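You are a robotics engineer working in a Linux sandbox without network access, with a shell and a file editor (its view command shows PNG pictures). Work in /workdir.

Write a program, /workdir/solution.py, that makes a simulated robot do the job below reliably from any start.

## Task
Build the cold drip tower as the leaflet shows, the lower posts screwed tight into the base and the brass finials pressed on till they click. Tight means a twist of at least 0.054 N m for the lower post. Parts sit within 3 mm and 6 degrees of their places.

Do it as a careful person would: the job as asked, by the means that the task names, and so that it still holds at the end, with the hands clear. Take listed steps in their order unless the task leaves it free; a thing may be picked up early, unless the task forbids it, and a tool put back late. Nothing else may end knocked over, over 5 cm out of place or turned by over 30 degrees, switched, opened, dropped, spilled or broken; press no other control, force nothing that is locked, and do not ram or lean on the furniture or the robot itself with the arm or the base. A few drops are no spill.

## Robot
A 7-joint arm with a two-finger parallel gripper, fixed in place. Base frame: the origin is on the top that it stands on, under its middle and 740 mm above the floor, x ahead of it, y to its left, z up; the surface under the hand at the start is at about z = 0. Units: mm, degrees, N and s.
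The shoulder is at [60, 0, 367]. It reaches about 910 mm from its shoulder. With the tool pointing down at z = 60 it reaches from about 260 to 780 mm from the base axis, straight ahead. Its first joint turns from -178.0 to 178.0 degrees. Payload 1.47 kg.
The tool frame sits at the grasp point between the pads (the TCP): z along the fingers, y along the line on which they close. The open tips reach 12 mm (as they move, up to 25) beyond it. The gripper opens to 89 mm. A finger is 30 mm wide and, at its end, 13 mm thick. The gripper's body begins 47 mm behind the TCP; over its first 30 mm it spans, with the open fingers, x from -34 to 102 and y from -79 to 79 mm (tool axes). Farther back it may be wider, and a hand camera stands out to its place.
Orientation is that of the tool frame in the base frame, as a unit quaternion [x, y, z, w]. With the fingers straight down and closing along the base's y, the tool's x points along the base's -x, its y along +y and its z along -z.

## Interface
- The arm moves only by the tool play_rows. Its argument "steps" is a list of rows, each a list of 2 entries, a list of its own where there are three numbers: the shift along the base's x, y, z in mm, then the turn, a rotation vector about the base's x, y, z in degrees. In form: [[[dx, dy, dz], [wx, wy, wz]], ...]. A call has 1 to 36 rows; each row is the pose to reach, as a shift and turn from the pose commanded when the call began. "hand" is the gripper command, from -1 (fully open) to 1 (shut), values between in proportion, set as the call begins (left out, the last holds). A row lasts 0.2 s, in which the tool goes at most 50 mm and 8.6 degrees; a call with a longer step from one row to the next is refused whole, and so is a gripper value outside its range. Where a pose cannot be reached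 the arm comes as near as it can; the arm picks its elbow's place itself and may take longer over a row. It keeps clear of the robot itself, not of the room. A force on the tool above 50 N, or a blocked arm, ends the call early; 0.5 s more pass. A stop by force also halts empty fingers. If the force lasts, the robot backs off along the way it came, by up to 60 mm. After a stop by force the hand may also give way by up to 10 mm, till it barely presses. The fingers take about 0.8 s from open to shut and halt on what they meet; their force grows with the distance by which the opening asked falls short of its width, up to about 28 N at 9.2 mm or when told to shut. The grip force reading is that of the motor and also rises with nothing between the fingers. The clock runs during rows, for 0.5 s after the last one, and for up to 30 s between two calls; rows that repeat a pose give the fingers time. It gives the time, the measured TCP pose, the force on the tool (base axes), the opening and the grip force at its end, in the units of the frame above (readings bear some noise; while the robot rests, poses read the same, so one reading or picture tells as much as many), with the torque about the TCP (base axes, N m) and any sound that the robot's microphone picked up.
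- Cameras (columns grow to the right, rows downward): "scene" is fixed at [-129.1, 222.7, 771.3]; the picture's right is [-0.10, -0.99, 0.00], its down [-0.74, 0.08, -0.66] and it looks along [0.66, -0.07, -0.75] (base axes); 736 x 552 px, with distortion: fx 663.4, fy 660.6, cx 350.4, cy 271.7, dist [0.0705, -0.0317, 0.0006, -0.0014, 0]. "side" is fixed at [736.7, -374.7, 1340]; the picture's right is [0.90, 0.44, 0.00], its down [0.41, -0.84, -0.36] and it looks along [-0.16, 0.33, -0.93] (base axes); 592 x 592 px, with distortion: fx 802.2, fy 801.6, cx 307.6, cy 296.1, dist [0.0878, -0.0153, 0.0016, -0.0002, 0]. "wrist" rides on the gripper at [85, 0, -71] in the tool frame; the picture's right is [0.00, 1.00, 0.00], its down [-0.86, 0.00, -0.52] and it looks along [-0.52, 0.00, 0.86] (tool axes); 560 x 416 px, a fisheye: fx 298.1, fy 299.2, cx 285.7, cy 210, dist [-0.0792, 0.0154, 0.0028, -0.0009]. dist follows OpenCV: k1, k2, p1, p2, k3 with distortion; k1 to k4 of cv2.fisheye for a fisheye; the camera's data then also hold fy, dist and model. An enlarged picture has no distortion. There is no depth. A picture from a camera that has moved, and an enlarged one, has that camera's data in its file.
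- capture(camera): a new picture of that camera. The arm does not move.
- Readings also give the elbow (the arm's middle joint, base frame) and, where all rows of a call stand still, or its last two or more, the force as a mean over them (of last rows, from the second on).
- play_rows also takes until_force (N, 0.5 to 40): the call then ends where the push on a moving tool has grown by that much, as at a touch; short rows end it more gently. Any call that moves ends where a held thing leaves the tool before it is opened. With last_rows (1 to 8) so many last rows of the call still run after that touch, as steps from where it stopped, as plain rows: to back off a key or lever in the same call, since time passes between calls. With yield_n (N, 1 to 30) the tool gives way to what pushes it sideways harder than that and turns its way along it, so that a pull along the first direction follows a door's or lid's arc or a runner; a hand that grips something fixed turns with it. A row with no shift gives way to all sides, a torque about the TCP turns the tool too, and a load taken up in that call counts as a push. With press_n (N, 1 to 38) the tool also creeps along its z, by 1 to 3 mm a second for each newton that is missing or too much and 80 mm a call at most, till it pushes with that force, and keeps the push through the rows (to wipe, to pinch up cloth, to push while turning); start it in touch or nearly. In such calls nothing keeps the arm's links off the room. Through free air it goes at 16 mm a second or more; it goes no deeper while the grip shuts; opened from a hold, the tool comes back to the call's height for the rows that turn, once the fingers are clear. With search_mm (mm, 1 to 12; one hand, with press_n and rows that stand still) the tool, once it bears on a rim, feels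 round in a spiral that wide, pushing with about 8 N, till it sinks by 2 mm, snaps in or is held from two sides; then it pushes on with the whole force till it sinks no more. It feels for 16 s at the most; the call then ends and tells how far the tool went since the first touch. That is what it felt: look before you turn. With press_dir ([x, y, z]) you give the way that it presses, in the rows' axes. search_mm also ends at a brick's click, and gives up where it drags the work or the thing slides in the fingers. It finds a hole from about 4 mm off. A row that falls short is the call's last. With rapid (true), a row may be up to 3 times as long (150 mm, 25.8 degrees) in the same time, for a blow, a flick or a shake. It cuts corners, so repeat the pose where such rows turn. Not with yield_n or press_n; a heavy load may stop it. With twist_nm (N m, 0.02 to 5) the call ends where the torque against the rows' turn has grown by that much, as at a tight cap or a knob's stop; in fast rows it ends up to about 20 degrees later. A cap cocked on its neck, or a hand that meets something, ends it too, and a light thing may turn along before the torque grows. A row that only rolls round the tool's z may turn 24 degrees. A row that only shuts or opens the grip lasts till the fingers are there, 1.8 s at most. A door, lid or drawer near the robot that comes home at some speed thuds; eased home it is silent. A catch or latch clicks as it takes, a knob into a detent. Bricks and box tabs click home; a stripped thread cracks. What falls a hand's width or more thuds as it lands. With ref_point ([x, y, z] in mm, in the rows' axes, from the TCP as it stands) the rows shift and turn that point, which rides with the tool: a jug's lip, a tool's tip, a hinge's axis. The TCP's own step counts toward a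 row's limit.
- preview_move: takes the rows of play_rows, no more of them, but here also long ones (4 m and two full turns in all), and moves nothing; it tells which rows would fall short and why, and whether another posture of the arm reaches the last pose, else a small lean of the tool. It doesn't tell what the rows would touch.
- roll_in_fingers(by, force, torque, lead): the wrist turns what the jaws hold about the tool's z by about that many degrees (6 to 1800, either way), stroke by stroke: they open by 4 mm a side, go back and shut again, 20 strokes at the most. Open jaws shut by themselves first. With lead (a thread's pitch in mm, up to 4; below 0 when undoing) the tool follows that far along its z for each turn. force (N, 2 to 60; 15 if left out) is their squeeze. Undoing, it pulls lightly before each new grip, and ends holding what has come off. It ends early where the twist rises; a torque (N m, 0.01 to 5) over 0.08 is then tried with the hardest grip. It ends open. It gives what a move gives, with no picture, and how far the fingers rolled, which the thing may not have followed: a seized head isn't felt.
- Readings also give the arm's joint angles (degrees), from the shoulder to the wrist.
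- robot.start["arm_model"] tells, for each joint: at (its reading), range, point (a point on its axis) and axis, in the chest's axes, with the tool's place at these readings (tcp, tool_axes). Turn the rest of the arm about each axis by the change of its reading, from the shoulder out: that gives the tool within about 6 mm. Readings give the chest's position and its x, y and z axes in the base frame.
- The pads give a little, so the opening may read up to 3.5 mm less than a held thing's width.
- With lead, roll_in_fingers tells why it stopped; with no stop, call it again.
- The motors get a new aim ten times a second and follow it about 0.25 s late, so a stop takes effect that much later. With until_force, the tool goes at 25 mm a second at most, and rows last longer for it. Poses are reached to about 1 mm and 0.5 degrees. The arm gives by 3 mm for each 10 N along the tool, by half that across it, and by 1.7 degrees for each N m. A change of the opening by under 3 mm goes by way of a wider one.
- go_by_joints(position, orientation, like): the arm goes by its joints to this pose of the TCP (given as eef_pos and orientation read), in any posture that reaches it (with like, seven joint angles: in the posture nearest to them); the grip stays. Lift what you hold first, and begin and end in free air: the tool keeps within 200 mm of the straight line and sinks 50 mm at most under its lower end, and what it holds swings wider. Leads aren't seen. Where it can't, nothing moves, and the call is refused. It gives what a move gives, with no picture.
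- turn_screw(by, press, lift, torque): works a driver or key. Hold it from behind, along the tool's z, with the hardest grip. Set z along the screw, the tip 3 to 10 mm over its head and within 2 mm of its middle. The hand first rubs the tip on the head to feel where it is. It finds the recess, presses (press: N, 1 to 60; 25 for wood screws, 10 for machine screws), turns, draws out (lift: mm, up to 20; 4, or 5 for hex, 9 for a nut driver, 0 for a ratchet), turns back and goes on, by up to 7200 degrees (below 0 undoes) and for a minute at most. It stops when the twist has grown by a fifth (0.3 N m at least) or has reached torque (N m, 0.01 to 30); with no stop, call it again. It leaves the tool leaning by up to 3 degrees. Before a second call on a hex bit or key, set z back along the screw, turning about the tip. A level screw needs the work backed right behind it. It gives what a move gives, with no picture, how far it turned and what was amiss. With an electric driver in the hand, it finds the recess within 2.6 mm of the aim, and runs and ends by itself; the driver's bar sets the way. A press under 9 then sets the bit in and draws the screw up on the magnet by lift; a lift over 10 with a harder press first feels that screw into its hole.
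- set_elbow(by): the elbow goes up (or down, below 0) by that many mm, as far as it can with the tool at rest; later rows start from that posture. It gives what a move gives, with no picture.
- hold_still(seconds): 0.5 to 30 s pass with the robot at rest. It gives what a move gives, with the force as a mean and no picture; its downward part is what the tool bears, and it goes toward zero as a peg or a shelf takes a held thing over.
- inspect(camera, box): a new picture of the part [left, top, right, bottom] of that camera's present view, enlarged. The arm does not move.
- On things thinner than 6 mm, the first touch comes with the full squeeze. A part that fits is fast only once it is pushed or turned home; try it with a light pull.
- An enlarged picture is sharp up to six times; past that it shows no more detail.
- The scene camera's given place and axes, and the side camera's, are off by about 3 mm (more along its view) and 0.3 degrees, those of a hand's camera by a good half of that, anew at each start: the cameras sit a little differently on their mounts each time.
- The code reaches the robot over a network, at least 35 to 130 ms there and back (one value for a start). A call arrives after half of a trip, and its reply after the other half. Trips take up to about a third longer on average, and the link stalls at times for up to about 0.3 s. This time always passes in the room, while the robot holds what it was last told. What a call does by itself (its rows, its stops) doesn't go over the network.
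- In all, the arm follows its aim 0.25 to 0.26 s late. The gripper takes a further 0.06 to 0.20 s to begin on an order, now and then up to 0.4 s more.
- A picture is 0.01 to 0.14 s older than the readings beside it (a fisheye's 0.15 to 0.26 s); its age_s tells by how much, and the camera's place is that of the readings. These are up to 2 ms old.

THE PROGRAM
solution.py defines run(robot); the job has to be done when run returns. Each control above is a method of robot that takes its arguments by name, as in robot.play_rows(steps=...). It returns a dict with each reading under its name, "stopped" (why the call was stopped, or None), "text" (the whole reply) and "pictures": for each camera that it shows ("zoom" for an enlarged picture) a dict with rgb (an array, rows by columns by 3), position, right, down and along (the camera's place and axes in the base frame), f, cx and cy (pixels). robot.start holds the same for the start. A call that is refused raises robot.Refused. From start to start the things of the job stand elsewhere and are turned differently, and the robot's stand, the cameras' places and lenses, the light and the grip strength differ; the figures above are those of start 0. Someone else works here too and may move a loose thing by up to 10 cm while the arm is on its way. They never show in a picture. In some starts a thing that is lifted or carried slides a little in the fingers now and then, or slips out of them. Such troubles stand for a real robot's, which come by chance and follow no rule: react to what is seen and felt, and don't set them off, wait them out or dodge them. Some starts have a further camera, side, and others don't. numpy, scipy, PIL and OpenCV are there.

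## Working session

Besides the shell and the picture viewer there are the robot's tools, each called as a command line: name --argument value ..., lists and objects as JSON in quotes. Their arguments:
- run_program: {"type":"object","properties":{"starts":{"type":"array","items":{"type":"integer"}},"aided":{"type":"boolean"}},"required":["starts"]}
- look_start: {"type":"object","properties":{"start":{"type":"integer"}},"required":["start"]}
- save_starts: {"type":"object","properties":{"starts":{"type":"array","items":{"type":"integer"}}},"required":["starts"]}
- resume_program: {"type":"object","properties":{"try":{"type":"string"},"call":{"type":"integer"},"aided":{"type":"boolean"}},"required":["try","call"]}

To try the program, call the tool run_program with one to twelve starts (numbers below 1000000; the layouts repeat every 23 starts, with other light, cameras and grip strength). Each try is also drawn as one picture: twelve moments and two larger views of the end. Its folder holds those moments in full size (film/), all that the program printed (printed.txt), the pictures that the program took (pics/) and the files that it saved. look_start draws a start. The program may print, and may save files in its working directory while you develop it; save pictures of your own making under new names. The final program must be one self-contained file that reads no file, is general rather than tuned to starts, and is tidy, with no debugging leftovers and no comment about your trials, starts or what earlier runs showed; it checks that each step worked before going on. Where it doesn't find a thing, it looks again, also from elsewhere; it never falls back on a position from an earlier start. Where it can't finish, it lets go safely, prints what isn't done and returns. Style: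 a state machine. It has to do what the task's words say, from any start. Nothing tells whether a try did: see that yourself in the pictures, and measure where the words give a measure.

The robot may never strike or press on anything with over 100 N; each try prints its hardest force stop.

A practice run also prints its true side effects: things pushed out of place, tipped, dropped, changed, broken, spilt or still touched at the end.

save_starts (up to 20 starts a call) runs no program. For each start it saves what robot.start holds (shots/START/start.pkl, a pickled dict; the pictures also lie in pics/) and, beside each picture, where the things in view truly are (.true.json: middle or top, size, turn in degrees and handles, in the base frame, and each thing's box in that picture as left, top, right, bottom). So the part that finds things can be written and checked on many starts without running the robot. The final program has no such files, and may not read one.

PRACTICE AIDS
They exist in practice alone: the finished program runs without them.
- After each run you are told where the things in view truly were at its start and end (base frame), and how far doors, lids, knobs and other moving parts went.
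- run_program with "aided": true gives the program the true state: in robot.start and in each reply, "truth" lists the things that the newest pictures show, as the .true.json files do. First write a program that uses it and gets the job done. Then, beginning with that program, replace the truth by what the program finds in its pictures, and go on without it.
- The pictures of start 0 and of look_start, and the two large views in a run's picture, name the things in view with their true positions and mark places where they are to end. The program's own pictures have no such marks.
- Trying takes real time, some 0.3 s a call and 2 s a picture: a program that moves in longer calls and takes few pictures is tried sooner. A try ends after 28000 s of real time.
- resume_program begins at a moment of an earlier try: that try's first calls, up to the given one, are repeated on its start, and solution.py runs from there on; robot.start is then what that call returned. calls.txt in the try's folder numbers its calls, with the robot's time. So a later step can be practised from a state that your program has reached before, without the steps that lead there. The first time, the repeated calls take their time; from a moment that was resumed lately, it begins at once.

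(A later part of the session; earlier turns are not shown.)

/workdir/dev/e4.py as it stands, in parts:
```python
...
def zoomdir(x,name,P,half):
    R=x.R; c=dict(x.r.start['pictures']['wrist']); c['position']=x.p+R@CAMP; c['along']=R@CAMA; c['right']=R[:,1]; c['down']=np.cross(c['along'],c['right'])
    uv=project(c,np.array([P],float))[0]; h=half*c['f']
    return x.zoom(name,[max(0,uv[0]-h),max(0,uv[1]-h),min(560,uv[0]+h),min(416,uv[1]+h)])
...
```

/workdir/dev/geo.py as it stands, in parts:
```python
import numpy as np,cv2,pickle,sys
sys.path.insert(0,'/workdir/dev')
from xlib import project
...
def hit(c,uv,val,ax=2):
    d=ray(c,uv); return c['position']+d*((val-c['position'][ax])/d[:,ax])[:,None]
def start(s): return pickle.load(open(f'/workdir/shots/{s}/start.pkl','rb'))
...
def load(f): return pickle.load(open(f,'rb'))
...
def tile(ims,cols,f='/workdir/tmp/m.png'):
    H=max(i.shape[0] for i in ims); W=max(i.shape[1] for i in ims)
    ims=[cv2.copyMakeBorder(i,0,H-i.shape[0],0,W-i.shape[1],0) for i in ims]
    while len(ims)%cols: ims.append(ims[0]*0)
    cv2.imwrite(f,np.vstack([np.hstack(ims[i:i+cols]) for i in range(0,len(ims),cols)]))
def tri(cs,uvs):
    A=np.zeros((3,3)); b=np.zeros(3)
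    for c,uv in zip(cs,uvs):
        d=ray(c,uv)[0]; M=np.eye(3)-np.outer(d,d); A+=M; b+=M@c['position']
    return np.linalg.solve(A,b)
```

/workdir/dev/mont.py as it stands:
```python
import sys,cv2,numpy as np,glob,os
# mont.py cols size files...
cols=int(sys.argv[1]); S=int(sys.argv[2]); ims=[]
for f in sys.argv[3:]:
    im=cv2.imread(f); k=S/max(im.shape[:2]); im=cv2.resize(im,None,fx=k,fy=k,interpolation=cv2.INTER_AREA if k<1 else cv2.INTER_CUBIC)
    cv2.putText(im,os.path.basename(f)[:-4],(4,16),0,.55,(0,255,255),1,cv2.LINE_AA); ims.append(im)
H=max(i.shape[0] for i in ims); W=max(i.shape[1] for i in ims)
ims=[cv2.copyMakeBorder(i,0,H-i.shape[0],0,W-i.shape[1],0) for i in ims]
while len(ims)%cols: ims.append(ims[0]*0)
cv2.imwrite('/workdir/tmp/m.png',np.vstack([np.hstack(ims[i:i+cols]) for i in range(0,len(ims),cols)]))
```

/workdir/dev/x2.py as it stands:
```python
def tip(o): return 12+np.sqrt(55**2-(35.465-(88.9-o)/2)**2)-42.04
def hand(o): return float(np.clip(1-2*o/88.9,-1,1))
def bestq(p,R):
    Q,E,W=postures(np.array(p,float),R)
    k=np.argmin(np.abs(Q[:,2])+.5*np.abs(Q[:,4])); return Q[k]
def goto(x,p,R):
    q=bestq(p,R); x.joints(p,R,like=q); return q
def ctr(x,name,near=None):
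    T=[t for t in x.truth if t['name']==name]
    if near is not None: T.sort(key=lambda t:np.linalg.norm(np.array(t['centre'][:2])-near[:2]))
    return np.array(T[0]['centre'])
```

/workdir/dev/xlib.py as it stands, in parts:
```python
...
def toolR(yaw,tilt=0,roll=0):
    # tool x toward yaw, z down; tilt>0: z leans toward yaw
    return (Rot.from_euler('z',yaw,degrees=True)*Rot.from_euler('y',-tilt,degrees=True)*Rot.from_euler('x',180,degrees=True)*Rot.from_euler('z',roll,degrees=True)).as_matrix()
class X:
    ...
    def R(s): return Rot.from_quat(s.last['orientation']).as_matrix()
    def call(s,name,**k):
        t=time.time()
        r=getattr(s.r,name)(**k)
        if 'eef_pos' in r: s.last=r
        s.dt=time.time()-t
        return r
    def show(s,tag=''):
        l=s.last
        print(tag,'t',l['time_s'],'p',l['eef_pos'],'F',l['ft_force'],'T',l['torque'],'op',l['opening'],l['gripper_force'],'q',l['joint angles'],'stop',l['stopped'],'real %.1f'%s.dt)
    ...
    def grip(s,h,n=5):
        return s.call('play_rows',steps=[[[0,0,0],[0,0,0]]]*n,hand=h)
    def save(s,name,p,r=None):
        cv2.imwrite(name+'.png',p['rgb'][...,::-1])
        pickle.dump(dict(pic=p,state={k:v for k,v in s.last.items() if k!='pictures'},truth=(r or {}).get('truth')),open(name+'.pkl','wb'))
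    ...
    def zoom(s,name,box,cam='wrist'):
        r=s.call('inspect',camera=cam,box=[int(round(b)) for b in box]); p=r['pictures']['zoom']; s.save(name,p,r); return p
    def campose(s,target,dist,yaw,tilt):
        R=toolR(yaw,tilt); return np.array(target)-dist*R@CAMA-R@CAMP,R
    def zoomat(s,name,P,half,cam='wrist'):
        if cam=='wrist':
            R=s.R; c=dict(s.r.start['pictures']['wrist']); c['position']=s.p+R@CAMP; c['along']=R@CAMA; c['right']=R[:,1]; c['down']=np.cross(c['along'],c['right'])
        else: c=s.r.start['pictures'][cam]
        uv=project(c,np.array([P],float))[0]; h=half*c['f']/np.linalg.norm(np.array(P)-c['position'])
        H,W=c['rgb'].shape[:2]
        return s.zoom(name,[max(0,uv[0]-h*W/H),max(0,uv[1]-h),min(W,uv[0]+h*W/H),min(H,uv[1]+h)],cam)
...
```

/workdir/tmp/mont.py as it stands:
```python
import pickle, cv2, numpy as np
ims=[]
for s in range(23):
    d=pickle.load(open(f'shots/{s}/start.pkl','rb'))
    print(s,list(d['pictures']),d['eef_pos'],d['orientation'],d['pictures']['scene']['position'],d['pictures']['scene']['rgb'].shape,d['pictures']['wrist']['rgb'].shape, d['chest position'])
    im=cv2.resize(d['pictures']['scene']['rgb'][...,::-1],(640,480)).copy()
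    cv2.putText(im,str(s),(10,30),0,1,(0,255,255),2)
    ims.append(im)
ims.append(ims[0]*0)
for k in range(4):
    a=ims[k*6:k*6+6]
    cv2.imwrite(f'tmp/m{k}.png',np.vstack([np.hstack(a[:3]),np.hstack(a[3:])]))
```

```bash
mkdir -p /workdir/src; cd /workdir; cat > dev/core.py <<'E'
import numpy as np, cv2
from scipy.spatial.transform import Rotation as Rot
Z=np.array([0.,0.,1.])
def unit(v):
    v=np.asarray(v,float); return v/(np.linalg.norm(v,axis=-1,keepdims=True)+1e-12)
def rotv(w): return cv2.Rodrigues(np.asarray(w,float))[0]
class Shape:
    def __init__(s,outline,clear=False,rings=()):
        s.rh=np.array(outline,float); s.clear=clear; s.rings=list(rings)
        s.d=np.diff(s.rh,axis=0); s.n=unit(s.d[:,::-1]*[1,-1])
        s.height=s.rh[:,1].max(); s.radius=s.rh[:,0].max()
    def hits(s,P,V):
        vz=np.where(np.abs(V[:,2])<1e-4,1e-4,V[:,2])[:,None]
        t0=(s.rh[:-1,1]-P[:,2:])/vz; dt=s.d[:,1]/vz
        ax,ay=P[:,:1]+t0*V[:,:1],P[:,1:2]+t0*V[:,1:2]; bx,by=dt*V[:,:1],dt*V[:,1:2]
        r,dr=s.rh[:-1,0],s.d[:,0]
        a=bx*bx+by*by-dr*dr+1e-12; b=ax*bx+ay*by-r*dr; c=ax*ax+ay*ay-r*r
        disc=b*b-a*c; q=np.sqrt(np.maximum(disc,0)); out=np.zeros(len(P),bool)
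        for k in((-b+q)/a,(-b-q)/a):
            t=t0+k*dt; out|=((disc>0)&(k>=0)&(k<=1)&(t>0)&(t<1)).any(1)
        return out
    def contour(s,cam,gap):
        D,a0,H=np.hypot(cam[0],cam[1])+1e-9,np.arctan2(cam[1],cam[0]),cam[2]
        P,T,N,I=[],[],[],[]
        def circle(r):
            f=np.linspace(0,2*np.pi,max(10,int(2*np.pi*r/gap)),endpoint=False)
            return f,np.stack([np.cos(f),np.sin(f),0*f],1)
        for i in range(1,len(s.rh)-1):
            r,h=s.rh[i]; f,e=circle(r); n0,n1=s.n[i-1],s.n[i]
            if n0@n1>.8:
                u=D*np.cos(f-a0)-r; e=e[(n0[0]*u+n0[1]*(H-h))*(n1[0]*u+n1[1]*(H-h))<0]
            m=unit(n0+n1)
            P.append(e*r+h*Z); T.append(np.cross(Z,e)); N.append(e*m[0]+m[1]*Z); I.append(np.full(len(e),float(i)))
        for i,((r,h),(dr,dh),(nr,nh)) in enumerate(zip(s.rh,s.d,s.n)):
            if abs(nr)<1e-6 or(nr<0 and not s.clear): continue
            c=(nr*r-nh*(H-h))/(nr*D)
            if abs(c)>=1: continue
            m=max(1,int(np.hypot(dr,dh)/gap)); k=((np.arange(m)+.5)/m)[:,None]
            for f in(a0+np.arccos(c),a0-np.arccos(c)):
                e=np.array([np.cos(f),np.sin(f),0])
                P.append((r+k*dr)*e+(h+k*dh)*Z); T.append(np.tile(unit(dr*e+dh*Z),(m,1))); N.append(np.tile(nr*e+nh*Z,(m,1))); I.append(i+k[:,0])
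        for j,(x,y,h,r) in enumerate(s.rings):
            f,e=circle(r); P.append(e*r+[x,y,h]); T.append(np.cross(Z,e)); N.append(e if x==y==0 else 0*e+Z); I.append(np.full(len(e),-1.-j))
        P,T,N,I=map(np.concatenate,(P,T,N,I))
        if not s.clear:
            Q=P+.12*N; ok=~s.hits(Q,cam-Q); P,T,I=P[ok],T[ok],I[ok]
        return P,T,I
class Body:
    def __init__(s,shape,p,R=None): s.shape=shape; s.p=np.array(p,float); s.R=np.eye(3) if R is None else R
    def local(s,P): return (P-s.p)@s.R
    def world(s,P): return np.asarray(P,float)@s.R.T+s.p
class View:
    def __init__(s,pic,mount=None):
        s.rgb=pic['rgb']; s.img=cv2.GaussianBlur(pic['rgb'].astype(np.float32),(0,0),.8)
        s.C0=np.array(pic['position'],float); u,_,v=np.linalg.svd(np.array([pic['right'],pic['down'],pic['along']],float)); s.A0=u@v
        s.f=pic['f']; s.c=np.array([pic['cx'],pic['cy']]); s.mount=np.zeros(6) if mount is None else mount
    @property
    def C(s): return s.C0+s.mount[:3]@s.A0
    @property
    def A(s): return rotv(s.mount[3:]).T@s.A0
    def project(s,P):
        Q=(P-s.C)@s.A.T; return s.f*Q[...,:2]/Q[...,2:]+s.c
    def sample(s,uv):
        uv=uv.astype(np.float32); return cv2.remap(s.img,uv[...,0],uv[...,1],cv2.INTER_LINEAR,borderMode=cv2.BORDER_REPLICATE)
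def edges(view,body,reach,gap=4):
    C,A=view.C,view.A; px=np.linalg.norm(body.p-C)/view.f
    P,T,I=body.shape.contour(body.local(C),gap*px); P=body.world(P); T=T@body.R.T
    uv=view.project(P); ok=np.all((uv>3)&(uv<np.array(view.img.shape[1::-1])-4),1); P,T,I,uv=P[ok],T[ok],I[ok],uv[ok]
    t=unit(view.project(P+.1*T)-uv); n=t[:,::-1]*[1,-1]
    Q=(P-C)@A.T; g=view.f/Q[:,2:]*np.c_[n,-np.sum(n*Q[:,:2],1)/Q[:,2]]@A
    L=int(np.ceil(reach/px))+3; k=np.arange(-L,L+1)
    at=uv[:,None]+k[None,:,None]*n[:,None]
    prof=sum(view.sample(at+o*t[:,None]) for o in(-1.5,0,1.5))/3
    G=np.linalg.norm(prof[:,2:]-prof[:,:-2],axis=2)
    lo,mid,hi=G[:,:-2],G[:,1:-1],G[:,2:]
    S=np.where((mid>lo)&(mid>=hi),mid,0); pos=k[2:-2]+.5*(lo-hi)/np.minimum(lo-2*mid+hi,-1e-6)
    S=S/(prof[:,2:-2].mean(2)+25)
    top=np.argsort(-S,1)[:,:6]; S=np.take_along_axis(S,top,1); pos=np.take_along_axis(pos,top,1)
    W=S**2/(S**2+.06**2)
    return dict(P=P,g=g,pos=np.where(S>0,pos,0),W=W,px=px,I=I,uv=uv,n=n)
def weigh(e,shift,sig):
    w=e['W']*np.exp(-.5*((e['pos']-shift[:,None])/sig)**2); t=w.sum(1)
    return (w*e['pos']).sum(1)/(t+1e-9),t/(t+.15),w.max(1)
def draw(view,bodies,k=1):
    im=cv2.resize(view.rgb[...,::-1],None,fx=k,fy=k,interpolation=cv2.INTER_CUBIC).copy()
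    for b in bodies:
        px=np.linalg.norm(b.p-view.C)/view.f
        P,_,_=b.shape.contour(b.local(view.C),4*px)
        for u in (view.project(b.world(P))+.5)*k-.5:
            if np.all(np.abs(u)<5000): cv2.circle(im,(int(round(u[0]*16)),int(round(u[1]*16))),10,(0,0,255),-1,cv2.LINE_AA,4)
    return im
E
cat > dev/cal.py <<'E'
import sys; sys.path.insert(0,'/workdir/dev')
from core import *
from geo import load,tile
np.set_printoptions(precision=2,suppress=True,linewidth=150)
def joint(items,mount,reaches=(5,3,1.5,.8,.8),freecam=True,off=None):
    """items: dict(make=f(x)->Body, x=array, sd=array, views=[..])"""
    for reach in reaches:
        n=6+sum(len(i['x']) for i in items); o=6; E=[]
        prior=np.r_[[1/2.]*3,[1/.003]*3] if freecam else np.full(6,1e6); cur=mount.copy() if freecam else 0*mount
        for it in items:
            x=it['x']; b=it['make'](x); prior=np.r_[prior,1/it['sd']]; cur=np.r_[cur,x-it['x0']]
            bs=[it['make'](x+1e-3*np.eye(len(x))[j]) for j in range(len(x))]
            for v in it['views']:
                e=edges(v,b,reach*1.5); g=e['g']; J=np.zeros((len(g),n))
                J[:,:3]=-g@v.A0.T; J[:,3:6]=-np.cross(e['P']-v.C,g)@v.A0.T
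                L=b.local(e['P']); I=e['I']
                for j,b2 in enumerate(bs):
                    L2=L.copy(); m=I>=0; idx=np.arange(len(b.shape.rh)); dd=b2.shape.rh-b.shape.rh
                    L2[m,:2]+=unit(L[m,:2])*np.interp(I[m],idx,dd[:,0])[:,None]; L2[m,2]+=np.interp(I[m],idx,dd[:,1])
                    for k,(r1,r2) in enumerate(zip(b.shape.rings,b2.shape.rings)):
                        m=I==-1-k; L2[m]=(L[m]-r1[:3])*r2[3]/r1[3]+r2[:3]
                    J[:,o+j]=np.sum((b2.world(L2)-e['P'])*g,1)/1e-3
                e['J']=J; E.append(e)
            o+=len(x)
        d=np.zeros(n)
        for k in range(8):
            H=np.diag(prior**2)*8; r=-8*prior**2*cur
            for e in E:
                t,w,_=weigh(e,e['J']@d,max(.7,reach/e['px']*.5*.85**k)); H+=e['J'].T@(e['J']*w[:,None]); r+=e['J'].T@(w*t)
            d=np.linalg.solve(H,r)
        mount+=d[:6]; o=6
        for it in items: it['x']=it['x']+d[o:o+len(it['x'])]; o+=len(it['x'])
    out=[]
    for e in E:
        t,w,m=weigh(e,e['J']@d,1.); out.append(m.mean())
    return np.array(out)
def item(make,x,sd,views): x=np.array(x,float); return dict(make=make,x=x,x0=x.copy(),sd=np.ones(len(x))*sd,views=views)
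def V(run,names,mount):
    import os
    return [View(load(f'/workdir/runs/{run}/{n}.pkl')['pic'],mount) for n in names if os.path.exists(f'/workdir/runs/{run}/{n}.pkl')]
def tri3(r,h,rr): return [(r*np.cos(a),r*np.sin(a),h,rr) for a in np.radians([90,210,330])]
E
cat > tmp/c1.py <<'E'
import sys; sys.path.insert(0,'/workdir/dev')
from cal import *
from geo import tri
d=load('/workdir/runs/010_start21/c_base0.pkl')['pic']; print(d['right'].tolist(),d['along'].tolist(),d['position'].tolist())
cs=[load(f'/workdir/runs/010_start21/c_base{i}.pkl')['pic'] for i in (0,5,6)]
k=560/500
for uv in ([(168,249),(673-500,743-500),(1169-1000,740-500)],[(434,146),(917-500,634-500),(1412-1000,645-500)],[(377,375),(889-500,900-500),(1403-1000,902-500)]):
    print(tri(cs,np.array(uv)*k))
E
python3 tmp/c1.py
```

```text
[0.1068, -0.9943, 0.0022] [-0.5158, -0.0573, -0.8548] [694.1, 67.4, 286.0]
[539.61  79.34  32.68]
[589.26  -7.07  32.4 ]
[489.51  -6.82  32.31]
```

```bash
cd /workdir; cat > tmp/c1.py <<'E'
import sys; sys.path.insert(0,'/workdir/dev')
from cal import *
import pickle
m=np.zeros(6); run='010_start21'
def base(x):
    px,py,yaw,R,top,rr,fl,pc,ri,ro,mid,Rf=x
    return Body(Shape([(0,0),(Rf,0),(Rf,mid-.01),(R,mid),(R,top),(rr,top),(rr,fl),(0,fl)],rings=tri3(pc,top,ri)+tri3(pc,top,ro)),[px,py,12],rotv([0,0,np.radians(yaw)]))
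B=item(base,[539.5,21.8,0,75,20,29,11,57.7,4.3,6.3,10,75],3,V(run,['c_base%d'%i for i in range(7)],m))
def shelf(x):
    px,py,yaw,R,top,rr,pc,ri,th=x
    return Body(Shape([(rr,top-th/2),(rr,top-th),(R,top-th),(R,top),(rr,top),(rr,top-th/2)],rings=tri3(pc,top,ri)),[px,py,26],rotv([0,0,np.radians(yaw)]))
N=item(shelf,[830,11,0,71,8,12.5,57.7,4.7,8],3,V(run,['c_narrow%d'%i for i in range(3)],m))
W=item(shelf,[250,11,0,71,8,23,57.7,4.7,8],3,V(run,['c_wide%d'%i for i in range(3)],m))
print(joint([B,N,W],m,(4,3,2,1.5,1,.8,.6,.6))); print(m[:3],np.degrees(m[3:]))
for i in (B,N,W): print(i['x'])
np.save('/workdir/tmp/m21.npy',m)
tile([draw(v,[i['make'](i['x'])]) for i,js in((B,(0,3,5,6)),(N,(2,)),(W,(0,))) for v in [i['views'][j] for j in js]],3)
E
time python3 tmp/c1.py
```

```text
[0.7  0.76 0.84 0.75 0.83 0.35 0.84 0.82 0.68 0.79 0.65 0.74 0.66]
[ 0.43 -0.73 -9.11] [-0.02 -0.02 -0.25]
[539.99  20.51   0.06  77.53  20.42  29.62  11.2   59.38   4.38   4.38  11.45  77.5 ]
[830.34  10.82   0.05  72.88   6.36  12.99  59.68   4.9    7.66]
[249.28  11.12   0.14  72.7    7.19  24.36  59.61   4.86   8.03]
real	0m4.326s
user	0m5.549s
sys	0m0.185s
```

View /workdir/tmp/m.png

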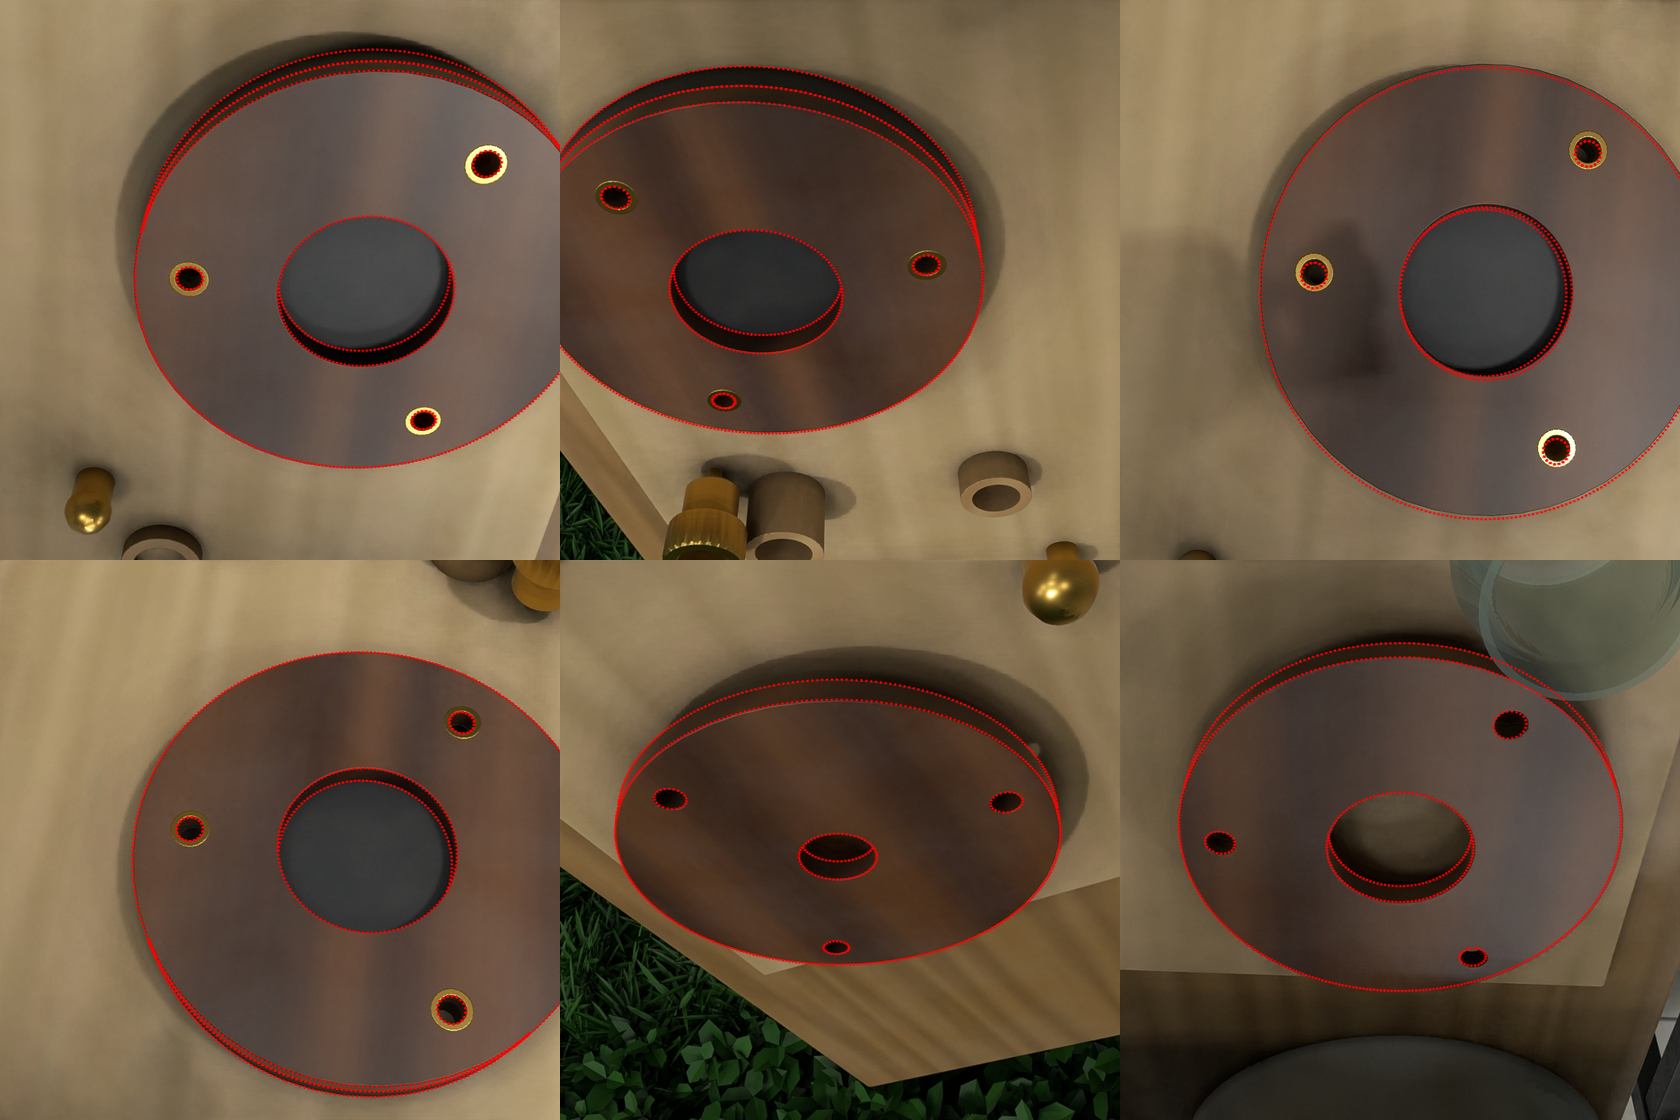

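```bash
cd /workdir; cat > tmp/c1.py <<'E'
import sys; sys.path.insert(0,'/workdir/dev')
from cal import *
import pickle
m=np.zeros(6); run='010_start21'
def base(x):
    px,py,yaw,R,top,rr,fl,pc,ri,ro,mid,Rf=x
    return Body(Shape([(0,0),(Rf,0),(Rf,mid-.01),(R,mid),(R,top),(rr,top),(rr,fl),(0,fl)],rings=tri3(pc,top,ri)+tri3(pc,top,ro)),[px,py,12],rotv([0,0,np.radians(yaw)]))
B=item(base,[539.5,21,0,75.5,20.5,29,11.2,58,4.2,6.3,11.4,75.5],[3,3,3,3,3,3,3,3,3,.01,3,3],V(run,['c_base%d'%i for i in range(7)],m))
def shelf(x):
    px,py,yaw,R,top,rr,pc,ri,th=x
    return Body(Shape([(rr,top-th/2),(rr,top-th),(R,top-th),(R,top),(rr,top),(rr,top-th/2)],rings=tri3(pc,top,ri)),[px,py,26],rotv([0,0,np.radians(yaw)]))
sd=[3,3,3,.001,3,3,3,3,3]
N=item(shelf,[830,11,0,71,8,12.5,58,4.7,8],sd,V(run,['c_narrow%d'%i for i in range(3)],m))
W=item(shelf,[250,11,0,71,8,23.7,58,4.7,8],sd,V(run,['c_wide%d'%i for i in range(3)],m))
print(joint([B,N,W],m,(3,2,2,1.5,1,.8,.6,.6))); print(m[:3],np.degrees(m[3:]))
for i in (B,N,W): print(i['x'])
np.save('/workdir/tmp/m21.npy',m)
for it in (B,N,W):
  b=it['make'](it['x'])
  for v in it['views']:
    i=item(lambda x:Body(b.shape,b.p+x[:3],rotv(np.radians(x[3:]))@b.R),np.zeros(6),[3,3,3,.01,.01,3],[v])
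    s=joint([i],m.copy(),(2,1.5,1,.6,.6),False); print(s,i['x'],v.A@i['x'][:3], v.C)
E
time python3 tmp/c1.py
```

```text
[0.63 0.75 0.85 0.58 0.8  0.38 0.82 0.77 0.66 0.82 0.67 0.74 0.65]
[ 0.47 -0.45 -1.88] [ 0.03 -0.02 -0.2 ]
[540.01  21.15  -0.    75.69  20.22  28.93  11.13  57.97   4.29   6.3   11.55  75.66]
[830.13  10.93  -0.01  71.     6.84  12.69  58.2    4.77   7.59]
[249.28  11.12   0.09  71.     7.13  23.78  58.2    4.75   7.81]
[0.84] [-0.24  0.33  0.3   0.   -0.    0.02] [-0.36  0.33 -0.15] [695.5   67.08 287.37]
[0.89] [ 0.24 -0.38  0.2   0.   -0.   -0.03] [-0.12 -0.26 -0.39] [ 582.73 -100.63  256.67]
[0.86] [ 0.03 -0.11 -0.08  0.    0.   -0.03] [0.04 0.05 0.13] [552.06 206.32 287.37]
[0.85] [ 0.02  0.26 -0.56  0.    0.   -0.05] [ 0.26 -0.4   0.4 ] [348.1   99.53 241.03]
[0.86] [ 0.19 -0.05 -0.02  0.   -0.    0.12] [-0.13  0.1   0.11] [361.38 -35.77 256.42]
[0.85] [ 1.09  0.18 -0.13  0.   -0.    0.13] [-0.06 -1.1   0.12] [542.2   50.19 290.87]
[0.84] [-0.1  -0.02  0.41  0.    0.   -0.04] [ 0.01 -0.07 -0.42] [419.31  37.7  306.  ]
[0.92] [-0.2  -0.13  0.82  0.   -0.   -0.03] [ 0.12 -0.   -0.85] [758.6   10.03 322.43]
[0.85] [ 0.16  0.41  0.04  0.   -0.    0.01] [-0.42  0.06 -0.08] [703.07  97.94 294.44]
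[0.89] [ 0.23 -0.36 -0.33  0.    0.    0.02] [-0.2  -0.06  0.5 ] [611.95 134.79 213.48]
[0.81] [ 0.65 -0.35  1.11 -0.   -0.    0.06] [ 0.39  0.26 -1.25] [448.5   22.32 256.51]
[0.83] [-0.35  0.3  -0.4  -0.   -0.    0.06] [0.27 0.11 0.53] [ 285.56 -140.63  287.27]
[0.8] [ 0.33  0.01 -0.16  0.   -0.   -0.21] [ 0.26 -0.26  0.03] [344.19 136.31 287.37]
real	0m5.187s
user	0m6.480s
sys	0m0.170s
```

```bash
cd /workdir; cat > dev/x3.py <<'E'
def line(x,p,R=None,v=40,fix=True,**k):
    p=np.array(p,float); R=x.R if R is None else R
    d=p-x.p; w=Rot.from_matrix(R@x.R.T).as_rotvec(degrees=True)
    n=max(1,int(np.ceil(max(np.linalg.norm(d)/v,np.linalg.norm(w)/5)*1.5)))
    u=np.arange(1,n+1)/n; u=u*u*(3-2*u)
    # rows are relative to the commanded pose
    d=p-x.cp; w=Rot.from_matrix(R@x.cR.T).as_rotvec(degrees=True)
    r=x.call('play_rows',steps=[[list(d*a),list(w*a)] for a in u],**k)
    x.cp,x.cR=(x.p,x.R) if r['stopped'] else (p,R)
    return r
def go(x,p,R):
    goto(x,p,R); x.cp,x.cR=np.array(p,float),R
def sync(x): x.cp,x.cR=x.p,x.R
def op(x,o,n=4): x.grip(hand(o) if o>0 else 1,n)
def txt(x,tag):
    t=x.last['text'].split('\n'); print(tag,'|',' ; '.join(l for l in t if not l.startswith(('elbow','chest','joints allow','stops so'))))
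def truth(x,name,cam='scene'):
    r=x.call('capture',camera=cam)
    for t in r.get('truth',[]):
        if name in t['name']: print('   ',t['name'],t['centre'],t['yaw'],t['tilt'],t['foot_top_z'])
BC=np.array([540,21,32.])
INS=[BC+58*np.array([np.cos(a),np.sin(a),0]) for a in np.radians([90,330,210])]
E
cat > dev/t1.py <<'E'
def run(robot):
    x=X(robot); sync(x)
    d=x.p.copy(); d[2]=330; line(x,d)
    for j,(yaw,tilt) in enumerate([(-155,-10),(5,31)]):
        p,R=x.campose(BC,270,yaw,tilt); go(x,p,R); x.show('at'); zoomdir(x,'s%da'%j,BC,.33); x.call('hold_still',seconds=1); x.show('later'); zoomdir(x,'s%db'%j,BC,.33)
    R=toolR(0)
    go(x,[361,-22,160],R); op(x,75); line(x,[361,-22,12+68-26],v=25); x.show('pre'); op(x,0); x.show('grip')
    line(x,[361,-22,140]); line(x,[540,21,140]); line(x,[540,21,32+42+4],v=20); x.show('above')
    line(x,[540,21,32+42-14],until_force=4); txt(x,'down')
    op(x,70); line(x,[540,21,200]); truth(x,'carafe')
    go(x,[405,193,200],toolR(0)); op(x,35); line(x,[405,193,107],v=25); x.show('pre'); op(x,0); x.show('grip')
    line(x,[405,193,150],v=20); line(x,[405,193,230]); line(x,[*INS[0][:2],230]); line(x,[*INS[0][:2],32+93+4],v=25); x.show('above')
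    x.zoomat('post_above',INS[0],30,'scene'); x.zoom('post_w',[170,170,400,400])
    line(x,[*INS[0][:2],32+93-10],until_force=4); txt(x,'down')
    x.zoomat('post_down',INS[0],30,'scene')
    for i in range(3):
        x.call('roll_in_fingers',by=1800,lead=1.25,torque=.08,force=15); txt(x,'roll'); truth(x,'lower post')
        x.zoomat('post_r%d'%i,INS[0],30,'scene')
    sync(x); op(x,35); line(x,x.p+[0,0,80])
E
cat dev/xlib.py dev/kin0.py dev/x2.py <(sed -n '/^def aim/,/^def run/p' dev/e4.py | head -n -1) dev/x3.py > dev/pre.py; cat dev/pre.py dev/t1.py > solution.py; python3 -c "import solution"
```

```text
(no output)
```

run_program --starts '[21]' --aided true

```text
start 21: the program ran to its end; ended at 139 s after 43 calls; force stops 0; side effects: none; picture: runs/011_start21/film.png
truly, at the start (base frame, mm): upper post middle [575.0, 193.0, 62.0], turned 0.0 degrees; upper post middle [625.0, 193.0, 62.0], turned 0.0 degrees; upper post middle [675.0, 193.0, 62.0], turned 0.0 degrees; wide holed shelf middle [250.0, 11.0, 30.0], turned 0.0 degrees; narrow holed shelf middle [830.0, 11.0, 30.0], turned 0.0 degrees; small glass carafe middle [361.0, -22.0, 46.0], turned 0.0 degrees; grounds glass middle [330.0, 132.0, 44.0], turned -73.0 degrees; ceramic filter middle [218.0, 235.0, 34.0], turned 120.0 degrees; drip spreader middle [310.0, 241.0, 23.0], turned 97.0 degrees; brass drip valve middle [659.0, -38.0, 35.0], turned 106.0 degrees; water glass middle [638.0, 287.0, 43.0], turned -157.0 degrees; walnut tower lid middle [865.0, 184.0, 27.0], turned -94.0 degrees; lower post middle [405.0, 193.0, 76.0], turned 0.0 degrees; brass finial middle [766.0, 108.0, 24.0], turned -70.0 degrees; lower post middle [455.0, 193.0, 76.0],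 turned 0.0 degrees; brass finial middle [428.0, 112.0, 24.0], turned -57.0 degrees
truly, at the end (base frame, mm): upper post middle [575.0, 193.0, 62.0], turned 0.0 degrees; upper post middle [625.0, 193.0, 62.0], turned 0.0 degrees; upper post middle [675.0, 193.0, 62.0], turned 0.0 degrees; wide holed shelf middle [250.0, 11.0, 30.0], turned 0.0 degrees; narrow holed shelf middle [830.0, 11.0, 30.0], turned 0.0 degrees; small glass carafe middle [540.0, 20.0, 57.0], turned 0.0 degrees; grounds glass middle [330.0, 132.0, 44.0], turned -73.0 degrees; ceramic filter middle [218.0, 235.0, 34.0], turned 120.0 degrees; drip spreader middle [310.0, 241.0, 23.0], turned 97.0 degrees; brass drip valve middle [659.0, -38.0, 35.0], turned 106.0 degrees; water glass middle [638.0, 287.0, 43.0], turned -157.0 degrees; walnut tower lid middle [865.0, 184.0, 27.0], turned -94.0 degrees; lower post middle [540.0, 79.0, 83.0], turned 4.0 degrees; brass finial middle [766.0, 108.0, 24.0], turned -70.0 degrees; lower post middle [455.0, 193.0, 76.0], turned 0.0 degrees; brass finial middle [428.0, 112.0, 24.0], turned -57.0 degrees
ose now lies on the row's line, as far along as the tool got
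    small glass carafe [540.0, 20.0, 57.0] 0.0 0 [23.0, 91.0]
pre t 35.2 p [405.3, 192.8, 106.5] F [0.5, 0.4, -0.8] T [-0.04, -0.01, -0.01] op 35.2 0.1 q [42.9, 13.4, -12.6, 144.5, 7.2, 22.6, 24.2] stop None real 1.5
grip t 37.1 p [405.5, 192.9, 106.5] F [-0.4, -0.4, -0.3] T [0.01, 0.01, 0.01] op 14.7 28.0 q [42.9, 13.4, -12.6, 144.5, 7.2, 22.6, 24.2] stop None real 4.2
above t 43.7 p [540.9, 78.3, 130.1] F [-0.4, -0.6, 0.7] T [0.0, 0.0, -0.04] op 14.7 28.0 q [30.5, 23.3, -21.0, 124.4, 14.3, 34.5, -0.6] stop None real 3.2
down | time_s: 45.3 ; eef_pos: [539.8, 79.2, 118.0] ; orientation: [1.0, -0.002, 0.0, 0.001] ; ft_force: [0.2, 0.3, 0.0] ; torque: [0.05, 0.04, -0.03] ; opening: 14.7 ; gripper_force: 28.1 ; joint angles: [29.8, 24.9, -20.1, 124.5, 15.3, 32.8, -1.3] ; stopped in row 1: the force on the tool changed by as much as was asked; the commanded pose now lies on the row's line, as far along as the tool got
roll | time_s: 112.8 ; eef_pos: [539.3, 78.4, 113.6] ; orientation: [-0.499, 0.867, -0.001, -0.003] ; ft_force: [-0.5, -0.6, 0.3] ; mean force: [0.14, 0.13, -0.21] ; torque: [-0.01, 0.03, 0.0] ; opening: 22.7 ; gripper_force: 0.1 ; joint angles: [37.5, 27.2, -27.8, 123.9, 22.0, 34.0, 114.0] ; fingers rolled: 1042.0 ; strokes: 8 ; stopped: the twist at the wrist rose to the torque asked for
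    lower post [540.0, 79.0, 83.0] 8.0 0 [21.0, 144.0]
    lower post [455.0, 193.0, 76.0] 0.0 0 [14.0, 137.0]
roll | time_s: 124.1 ; eef_pos: [539.3, 78.4, 113.4] ; orientation: [-0.471, 0.882, -0.001, -0.003] ; ft_force: [-0.6, 0.2, 0.0] ; mean force: [-0.03, -0.13, 0.03] ; torque: [-0.01, -0.03, 0.01] ; opening: 22.7 ; gripper_force: 0.0 ; joint angles: [38.1, 27.4, -28.4, 123.9, 22.6, 34.0, 117.2] ; fingers rolled: 2.0 ; strokes: 2 ; stopped: the twist at the wrist rose to the torque asked for
    lower post [540.0, 79.0, 83.0] 4.0 0 [21.0, 144.0]
    lower post [455.0, 193.0, 76.0] 0.0 0 [14.0, 137.0]
roll | time_s: 135.8 ; eef_pos: [539.3, 78.4, 113.2] ; orientation: [-0.443, 0.897, -0.001, -0.004] ; ft_force: [0.2, 0.8, -0.7] ; mean force: [0.08, -0.08, -0.18] ; torque: [-0.02, 0.01, -0.02] ; opening: 22.7 ; gripper_force: 0.2 ; joint angles: [38.7, 27.6, -29.0, 123.9, 23.2, 34.1, 120.4] ; fingers rolled: 2.0 ; strokes: 2 ; stopped: the twist at the wrist rose to the torque asked for
    lower post [540.0, 79.0, 83.0] 4.0 0 [21.0, 144.0]
    lower post [455.0, 193.0, 76.0] 0.0 0 [14.0, 137.0]
```

```bash
cd /workdir; head -12 runs/011_start21/printed.txt | cut -c1-600; python3 dev/mont.py 3 600 runs/011_start21/post_{above,down,r0,r2,w}.png; python3 - <<'E'
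import sys; sys.path.insert(0,'/workdir/dev')
from cal import *
m=np.load('tmp/m21.npy')
S=Shape([(0,0),(75.7,0),(75.7,11.5),(75.71,11.51),(75.7,20.2),(28.9,20.2),(28.9,11.1),(0,11.1)],rings=tri3(58,20.2,4.3)+tri3(58,20.2,6.3))
for v in V('011_start21',['s0a','s0b','s1a','s1b'],m):
    i=item(lambda x:Body(S,np.array([540,21,12])+x[:3],rotv(np.radians(x[3:]))),np.zeros(6),[3,3,3,.01,.01,3],[v])
    s=joint([i],m.copy(),(2,1.5,1,.6,.6),False); print(s,i['x'],v.A@i['x'][:3], v.C, v.A[2]*100)
E
```

```text
at t 7.1 p [466.4, -13.3, 180.9] F [0.0, 0.3, 1.0] T [-0.02, -0.05, 0.03] op 88.5 0.1 q [5.7, -1.3, -8.5, 149.0, 11.0, 23.8, 142.7] stop None real 4.7
later t 8.7 p [466.4, -13.1, 180.8] F [1.0, 1.1, -0.3] T [0.01, -0.02, -0.02] op 88.5 0.1 q [5.7, -1.3, -8.5, 149.0, 11.0, 23.8, 142.7] stop None real 1.3
at t 11.6 p [504.8, 17.4, 197.8] F [0.6, 0.4, 0.0] T [-0.02, -0.03, -0.03] op 88.5 0.1 q [-2.8, 1.9, -6.4, 154.0, -49.3, -9.8, 36.6] stop None real 2.4
later t 13.3 p [504.6, 17.7, 197.4] F [0.3, 0.9, 0.0] T [0.03, 0.0, -0.01] op 88.5 0.1 q [-2.8, 1.9, -6.4, 154.0, -49.3, -9.8, 36.7] stop None real 1.4
pre t 18.8 p [362.0, -22.1, 52.4] F [0.8, 0.5, -0.2] T [0.02, 0.02, 0.0] op 75.1 0.1 q [-3.6, 15.2, -0.4, 161.0, 0.6, 4.0, -4.5] stop None real 1.9
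grip t 20.5 p [361.8, -22.5, 53.3] F [0.5, -0.3, -0.3] T [0.01, -0.01, 0.01] op 56.0 27.6 q [-3.5, 15.0, -0.5, 161.1, 0.6, 4.1, -4.4] stop None real 4.0
above t 25.4 p [539.9, 21.7, 77.1] F [-0.3, -0.5, -0.7] T [0.0, 0.01, 0.0] op 56.0 27.8 q [1.3, 28.6, 1.2, 125.6, -1.5, 25.9, 3.9] stop None real 2.8
down | time_s: 26.7 ; eef_pos: [540.3, 21.4, 68.6] ; orientation: [1.0, -0.002, -0.001, 0.001] ; ft_force: [0.9, -0.8, -2.2] ; torque: [0.01, -0.05, -0.01] ; opening: 56.0 ; gripper_force: 27.9 ; joint angles: [1.3, 30.0, 1.1, 125.3, -1.5, 24.8, 3.8] ; stopped in row 1: the force on the tool changed by as much as was asked; the commanded pose now lies on the row's line, as far along as the tool got
    small glass carafe [540.0, 20.0, 57.0] 0.0 0 [23.0, 91.0]
pre t 35.2 p [405.3, 192.8, 106.5] F [0.5, 0.4, -0.8] T [-0.04, -0.01, -0.01] op 35.2 0.1 q [42.9, 13.4, -12.6, 144.5, 7.2, 22.6, 24.2] stop None real 1.5
grip t 37.1 p [405.5, 192.9, 106.5] F [-0.4, -0.4, -0.3] T [0.01, 0.01, 0.01] op 14.7 28.0 q [42.9, 13.4, -12.6, 144.5, 7.2, 22.6, 24.2] stop None real 4.2
above t 43.7 p [540.9, 78.3, 130.1] F [-0.4, -0.6, 0.7] T [0.0, 0.0, -0.04] op 14.7 28.0 q [30.5, 23.3, -21.0, 124.4, 14.3, 34.5, -0.6] stop None real 3.2
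[0.86] [ 0.61 -0.12 -0.02  0.    0.   -0.34] [-0.37  0.37  0.34] [378.08 -53.74 236.12] [ 59.65  27.52 -75.39]
[0.86] [-0.15 -0.13 -0.43  0.    0.   -0.  ] [-0.06 -0.43  0.2 ] [378.18 -53.64 236.02] [ 59.62  27.59 -75.4 ]
[0.84] [ 0.61  0.89  0.64  0.   -0.    0.19] [-0.83 -0.69 -0.64] [541.29  21.28 303.08] [  -0.01   -0.22 -100.  ]
[0.86] [-0.2   0.22  0.18  0.   -0.    0.  ] [-0.23  0.17 -0.18] [541.39  20.88 303.08] [  -0.     -0.11 -100.  ]
```

View /workdir/tmp/m.png

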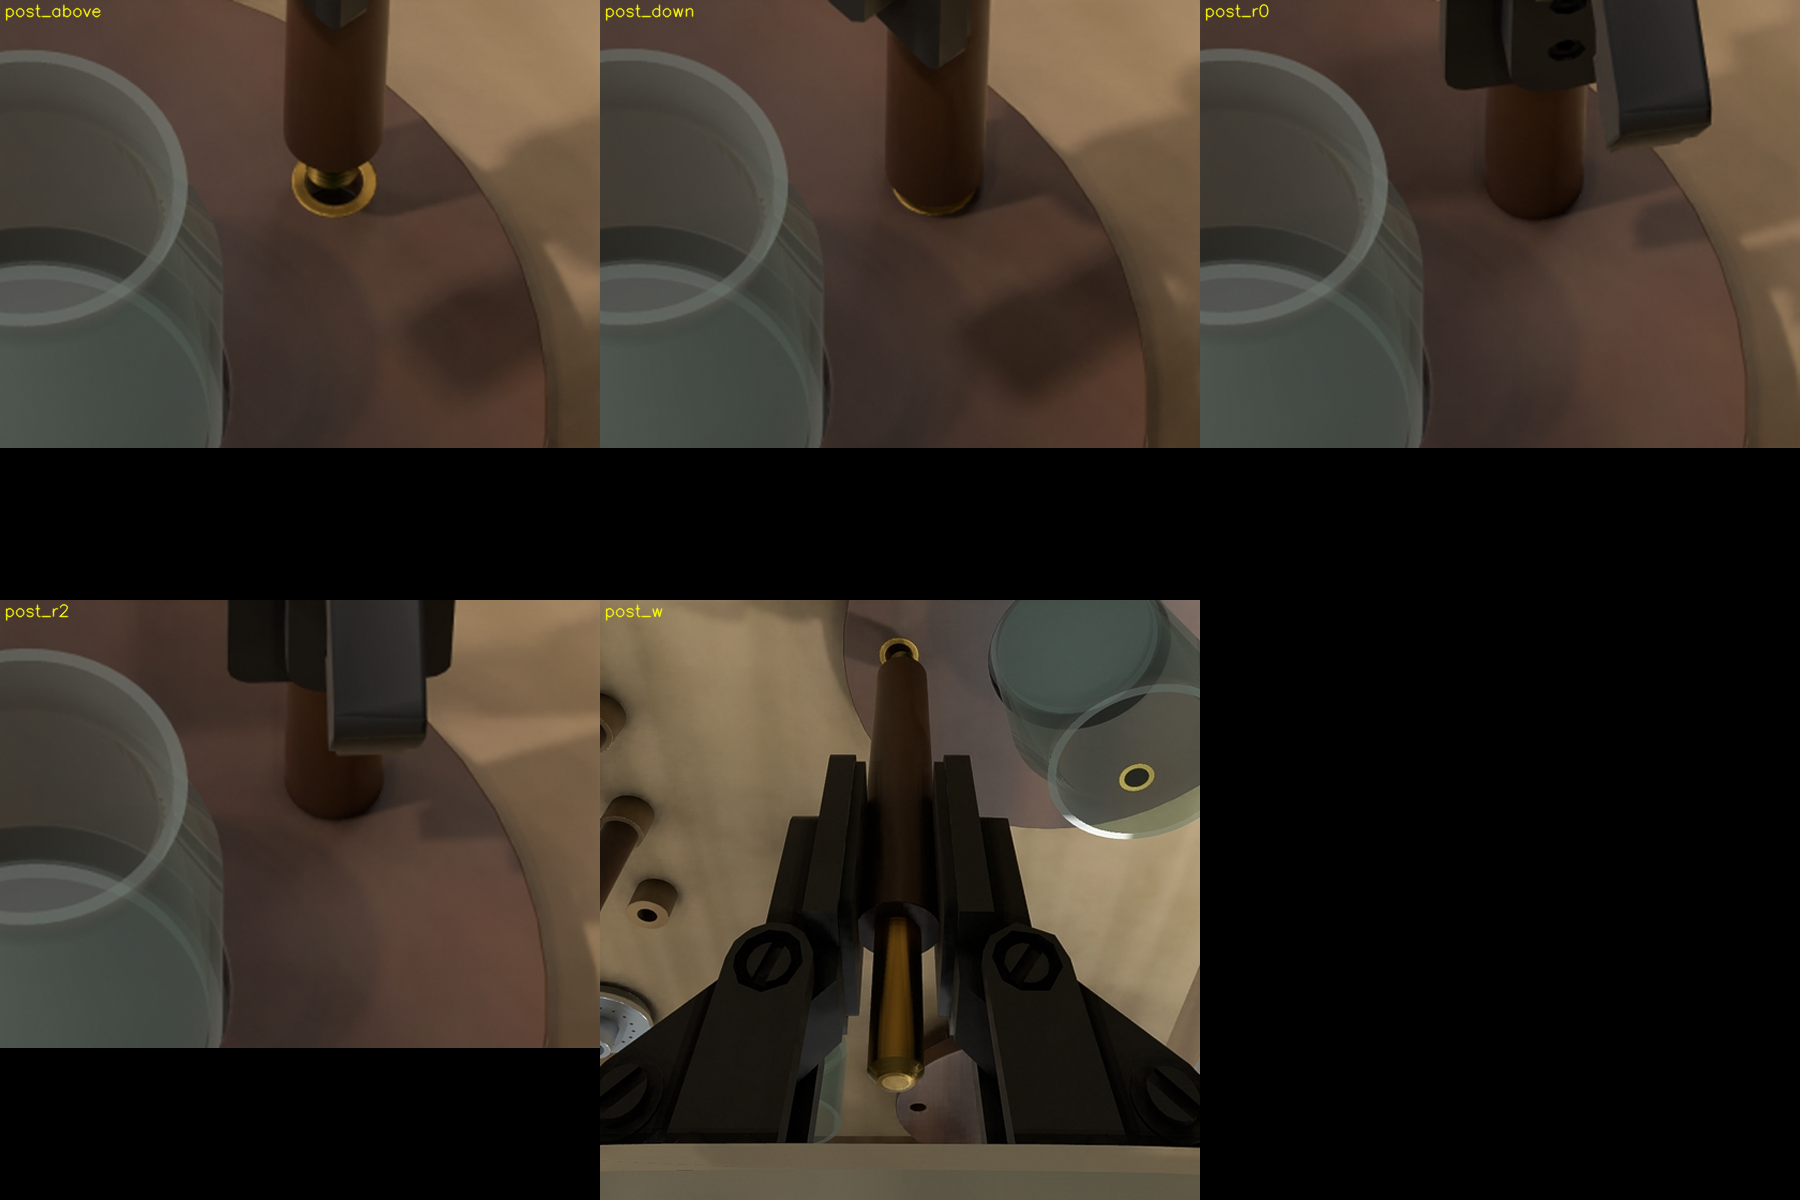

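```bash
cd /workdir; cut -c1-150 runs/011_start21/calls.txt | tail -18; cat > dev/t1.py <<'E'
def run(robot):
    x=X(robot); sync(x)
    for tq in (.1,.13,.16,.2,.25,.3,.4,.6):
        x.call('roll_in_fingers',by=90,lead=1.25,torque=tq,force=15); print(tq,x.last['text'].split('joint angles')[1].split('\n',5)[-1].replace('\n',';')[-230:]); 
        r=x.call('capture',camera='scene'); print([(t['centre'],t['yaw'],t['foot_top_z']) for t in r['truth'] if t['name']=='lower post'][:1])
E
cat dev/pre.py dev/t1.py > solution.py
```

```text
26 39.8 s play_rows
27 41.8 s play_rows
28 43.7 s play_rows
29 43.8 s inspect
30 43.9 s inspect
31 45.3 s play_rows
32 45.3 s inspect
33 112.8 s roll_in_fingers
34 112.8 s capture
35 112.9 s inspect
36 124.1 s roll_in_fingers
37 124.2 s capture
38 124.3 s inspect
39 135.8 s roll_in_fingers
40 135.8 s capture
41 135.9 s inspect
42 137.7 s play_rows
43 138.8 s play_rows
```

resume_program --try "011_start21" --call 33 --aided true

```text
start 21: the program ran to its end; ended at 233 s after 16 calls; force stops 0; side effects: none; picture: runs/012_start21/film.png
truly, at the start (base frame, mm): upper post middle [575.0, 193.0, 62.0], turned 0.0 degrees; upper post middle [625.0, 193.0, 62.0], turned 0.0 degrees; upper post middle [675.0, 193.0, 62.0], turned 0.0 degrees; wide holed shelf middle [250.0, 11.0, 30.0], turned 0.0 degrees; narrow holed shelf middle [830.0, 11.0, 30.0], turned 0.0 degrees; small glass carafe middle [361.0, -22.0, 46.0], turned 0.0 degrees; grounds glass middle [330.0, 132.0, 44.0], turned -73.0 degrees; ceramic filter middle [218.0, 235.0, 34.0], turned 120.0 degrees; drip spreader middle [310.0, 241.0, 23.0], turned 97.0 degrees; brass drip valve middle [659.0, -38.0, 35.0], turned 106.0 degrees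; water glass middle [638.0, 287.0, 43.0], turned -157.0 degrees; walnut tower lid middle [865.0, 184.0, 27.0], turned -94.0 degrees; lower post middle [405.0, 193.0, 76.0], turned 0.0 degrees; brass finial middle [766.0, 108.0, 24.0], turned -70.0 degrees; lower post middle [455.0, 193.0, 76.0], turned 0.0 degrees; brass finial middle [428.0, 112.0, 24.0], turned -57.0 degrees
truly, at the end (base frame, mm): upper post middle [575.0, 193.0, 62.0], turned 0.0 degrees; upper post middle [625.0, 193.0, 62.0], turned 0.0 degrees; upper post middle [675.0, 193.0, 62.0], turned 0.0 degrees; wide holed shelf middle [250.0, 11.0, 30.0], turned 0.0 degrees; narrow holed shelf middle [830.0, 11.0, 30.0], turned 0.0 degrees; small glass carafe middle [540.0, 22.0, 57.0], turned 0.0 degrees; grounds glass middle [330.0, 132.0, 44.0], turned -73.0 degrees; ceramic filter middle [218.0, 235.0, 34.0], turned 120.0 degrees; drip spreader middle [310.0, 241.0, 23.0], turned 97.0 degrees; brass drip valve middle [659.0, -38.0, 35.0], turned 106.0 degrees; water glass middle [638.0, 287.0, 43.0], turned -157.0 degrees; walnut tower lid middle [865.0, 184.0, 27.0], turned -94.0 degrees; lower post middle [540.0, 79.0, 83.0], turned 0.0 degrees; brass finial middle [766.0, 108.0, 24.0], turned -70.0 degrees; lower post middle [455.0, 193.0, 76.0], turned 0.0 degrees; brass finial middle [428.0, 112.0, 24.0], turned -57.0 degrees
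0.1 strokes: 2;stopped: the twist at the wrist rose to the torque asked for
[([540.0, 79.0, 83.0], 2.0, [21.0, 144.0])]
0.13 strokes: 2;stopped: the twist at the wrist rose to the torque asked for
[([540.0, 79.0, 83.0], 2.0, [21.0, 144.0])]
0.16 strokes: 2;stopped: the twist at the wrist rose to the torque asked for
[([540.0, 79.0, 83.0], 2.0, [21.0, 144.0])]
0.2 strokes: 2
[([540.0, 79.0, 83.0], 0.0, [21.0, 144.0])]
0.25 strokes: 2
[([540.0, 79.0, 83.0], 0.0, [21.0, 144.0])]
0.3 strokes: 2
[([540.0, 79.0, 83.0], 0.0, [21.0, 144.0])]
0.4 strokes: 2
[([540.0, 79.0, 83.0], 0.0, [21.0, 144.0])]
0.6 strokes: 2
[([540.0, 79.0, 83.0], 0.0, [21.0, 144.0])]
```

```bash
cd /workdir; ls runs/008_start21 | grep png | tr '\n' ' '; python3 dev/mont.py 6 320 runs/008_start21/{s,u}_*.png
```

```text
arm2.png film.png gb.png h_carafe.png h_filter.png h_finial.png h_grounds.png h_lower.png h_spreader.png h_upper.png h_valve.png h_water.png room0.png room1.png s_carafe.png s_filter.png s_finial.png s_grounds.png s_lower.png s_spreader.png s_upper.png s_valve.png s_water.png u_carafe.png u_filter.png u_finial.png u_grounds.png u_lower.png u_spreader.png u_upper.png u_valve.png u_water.png 
```

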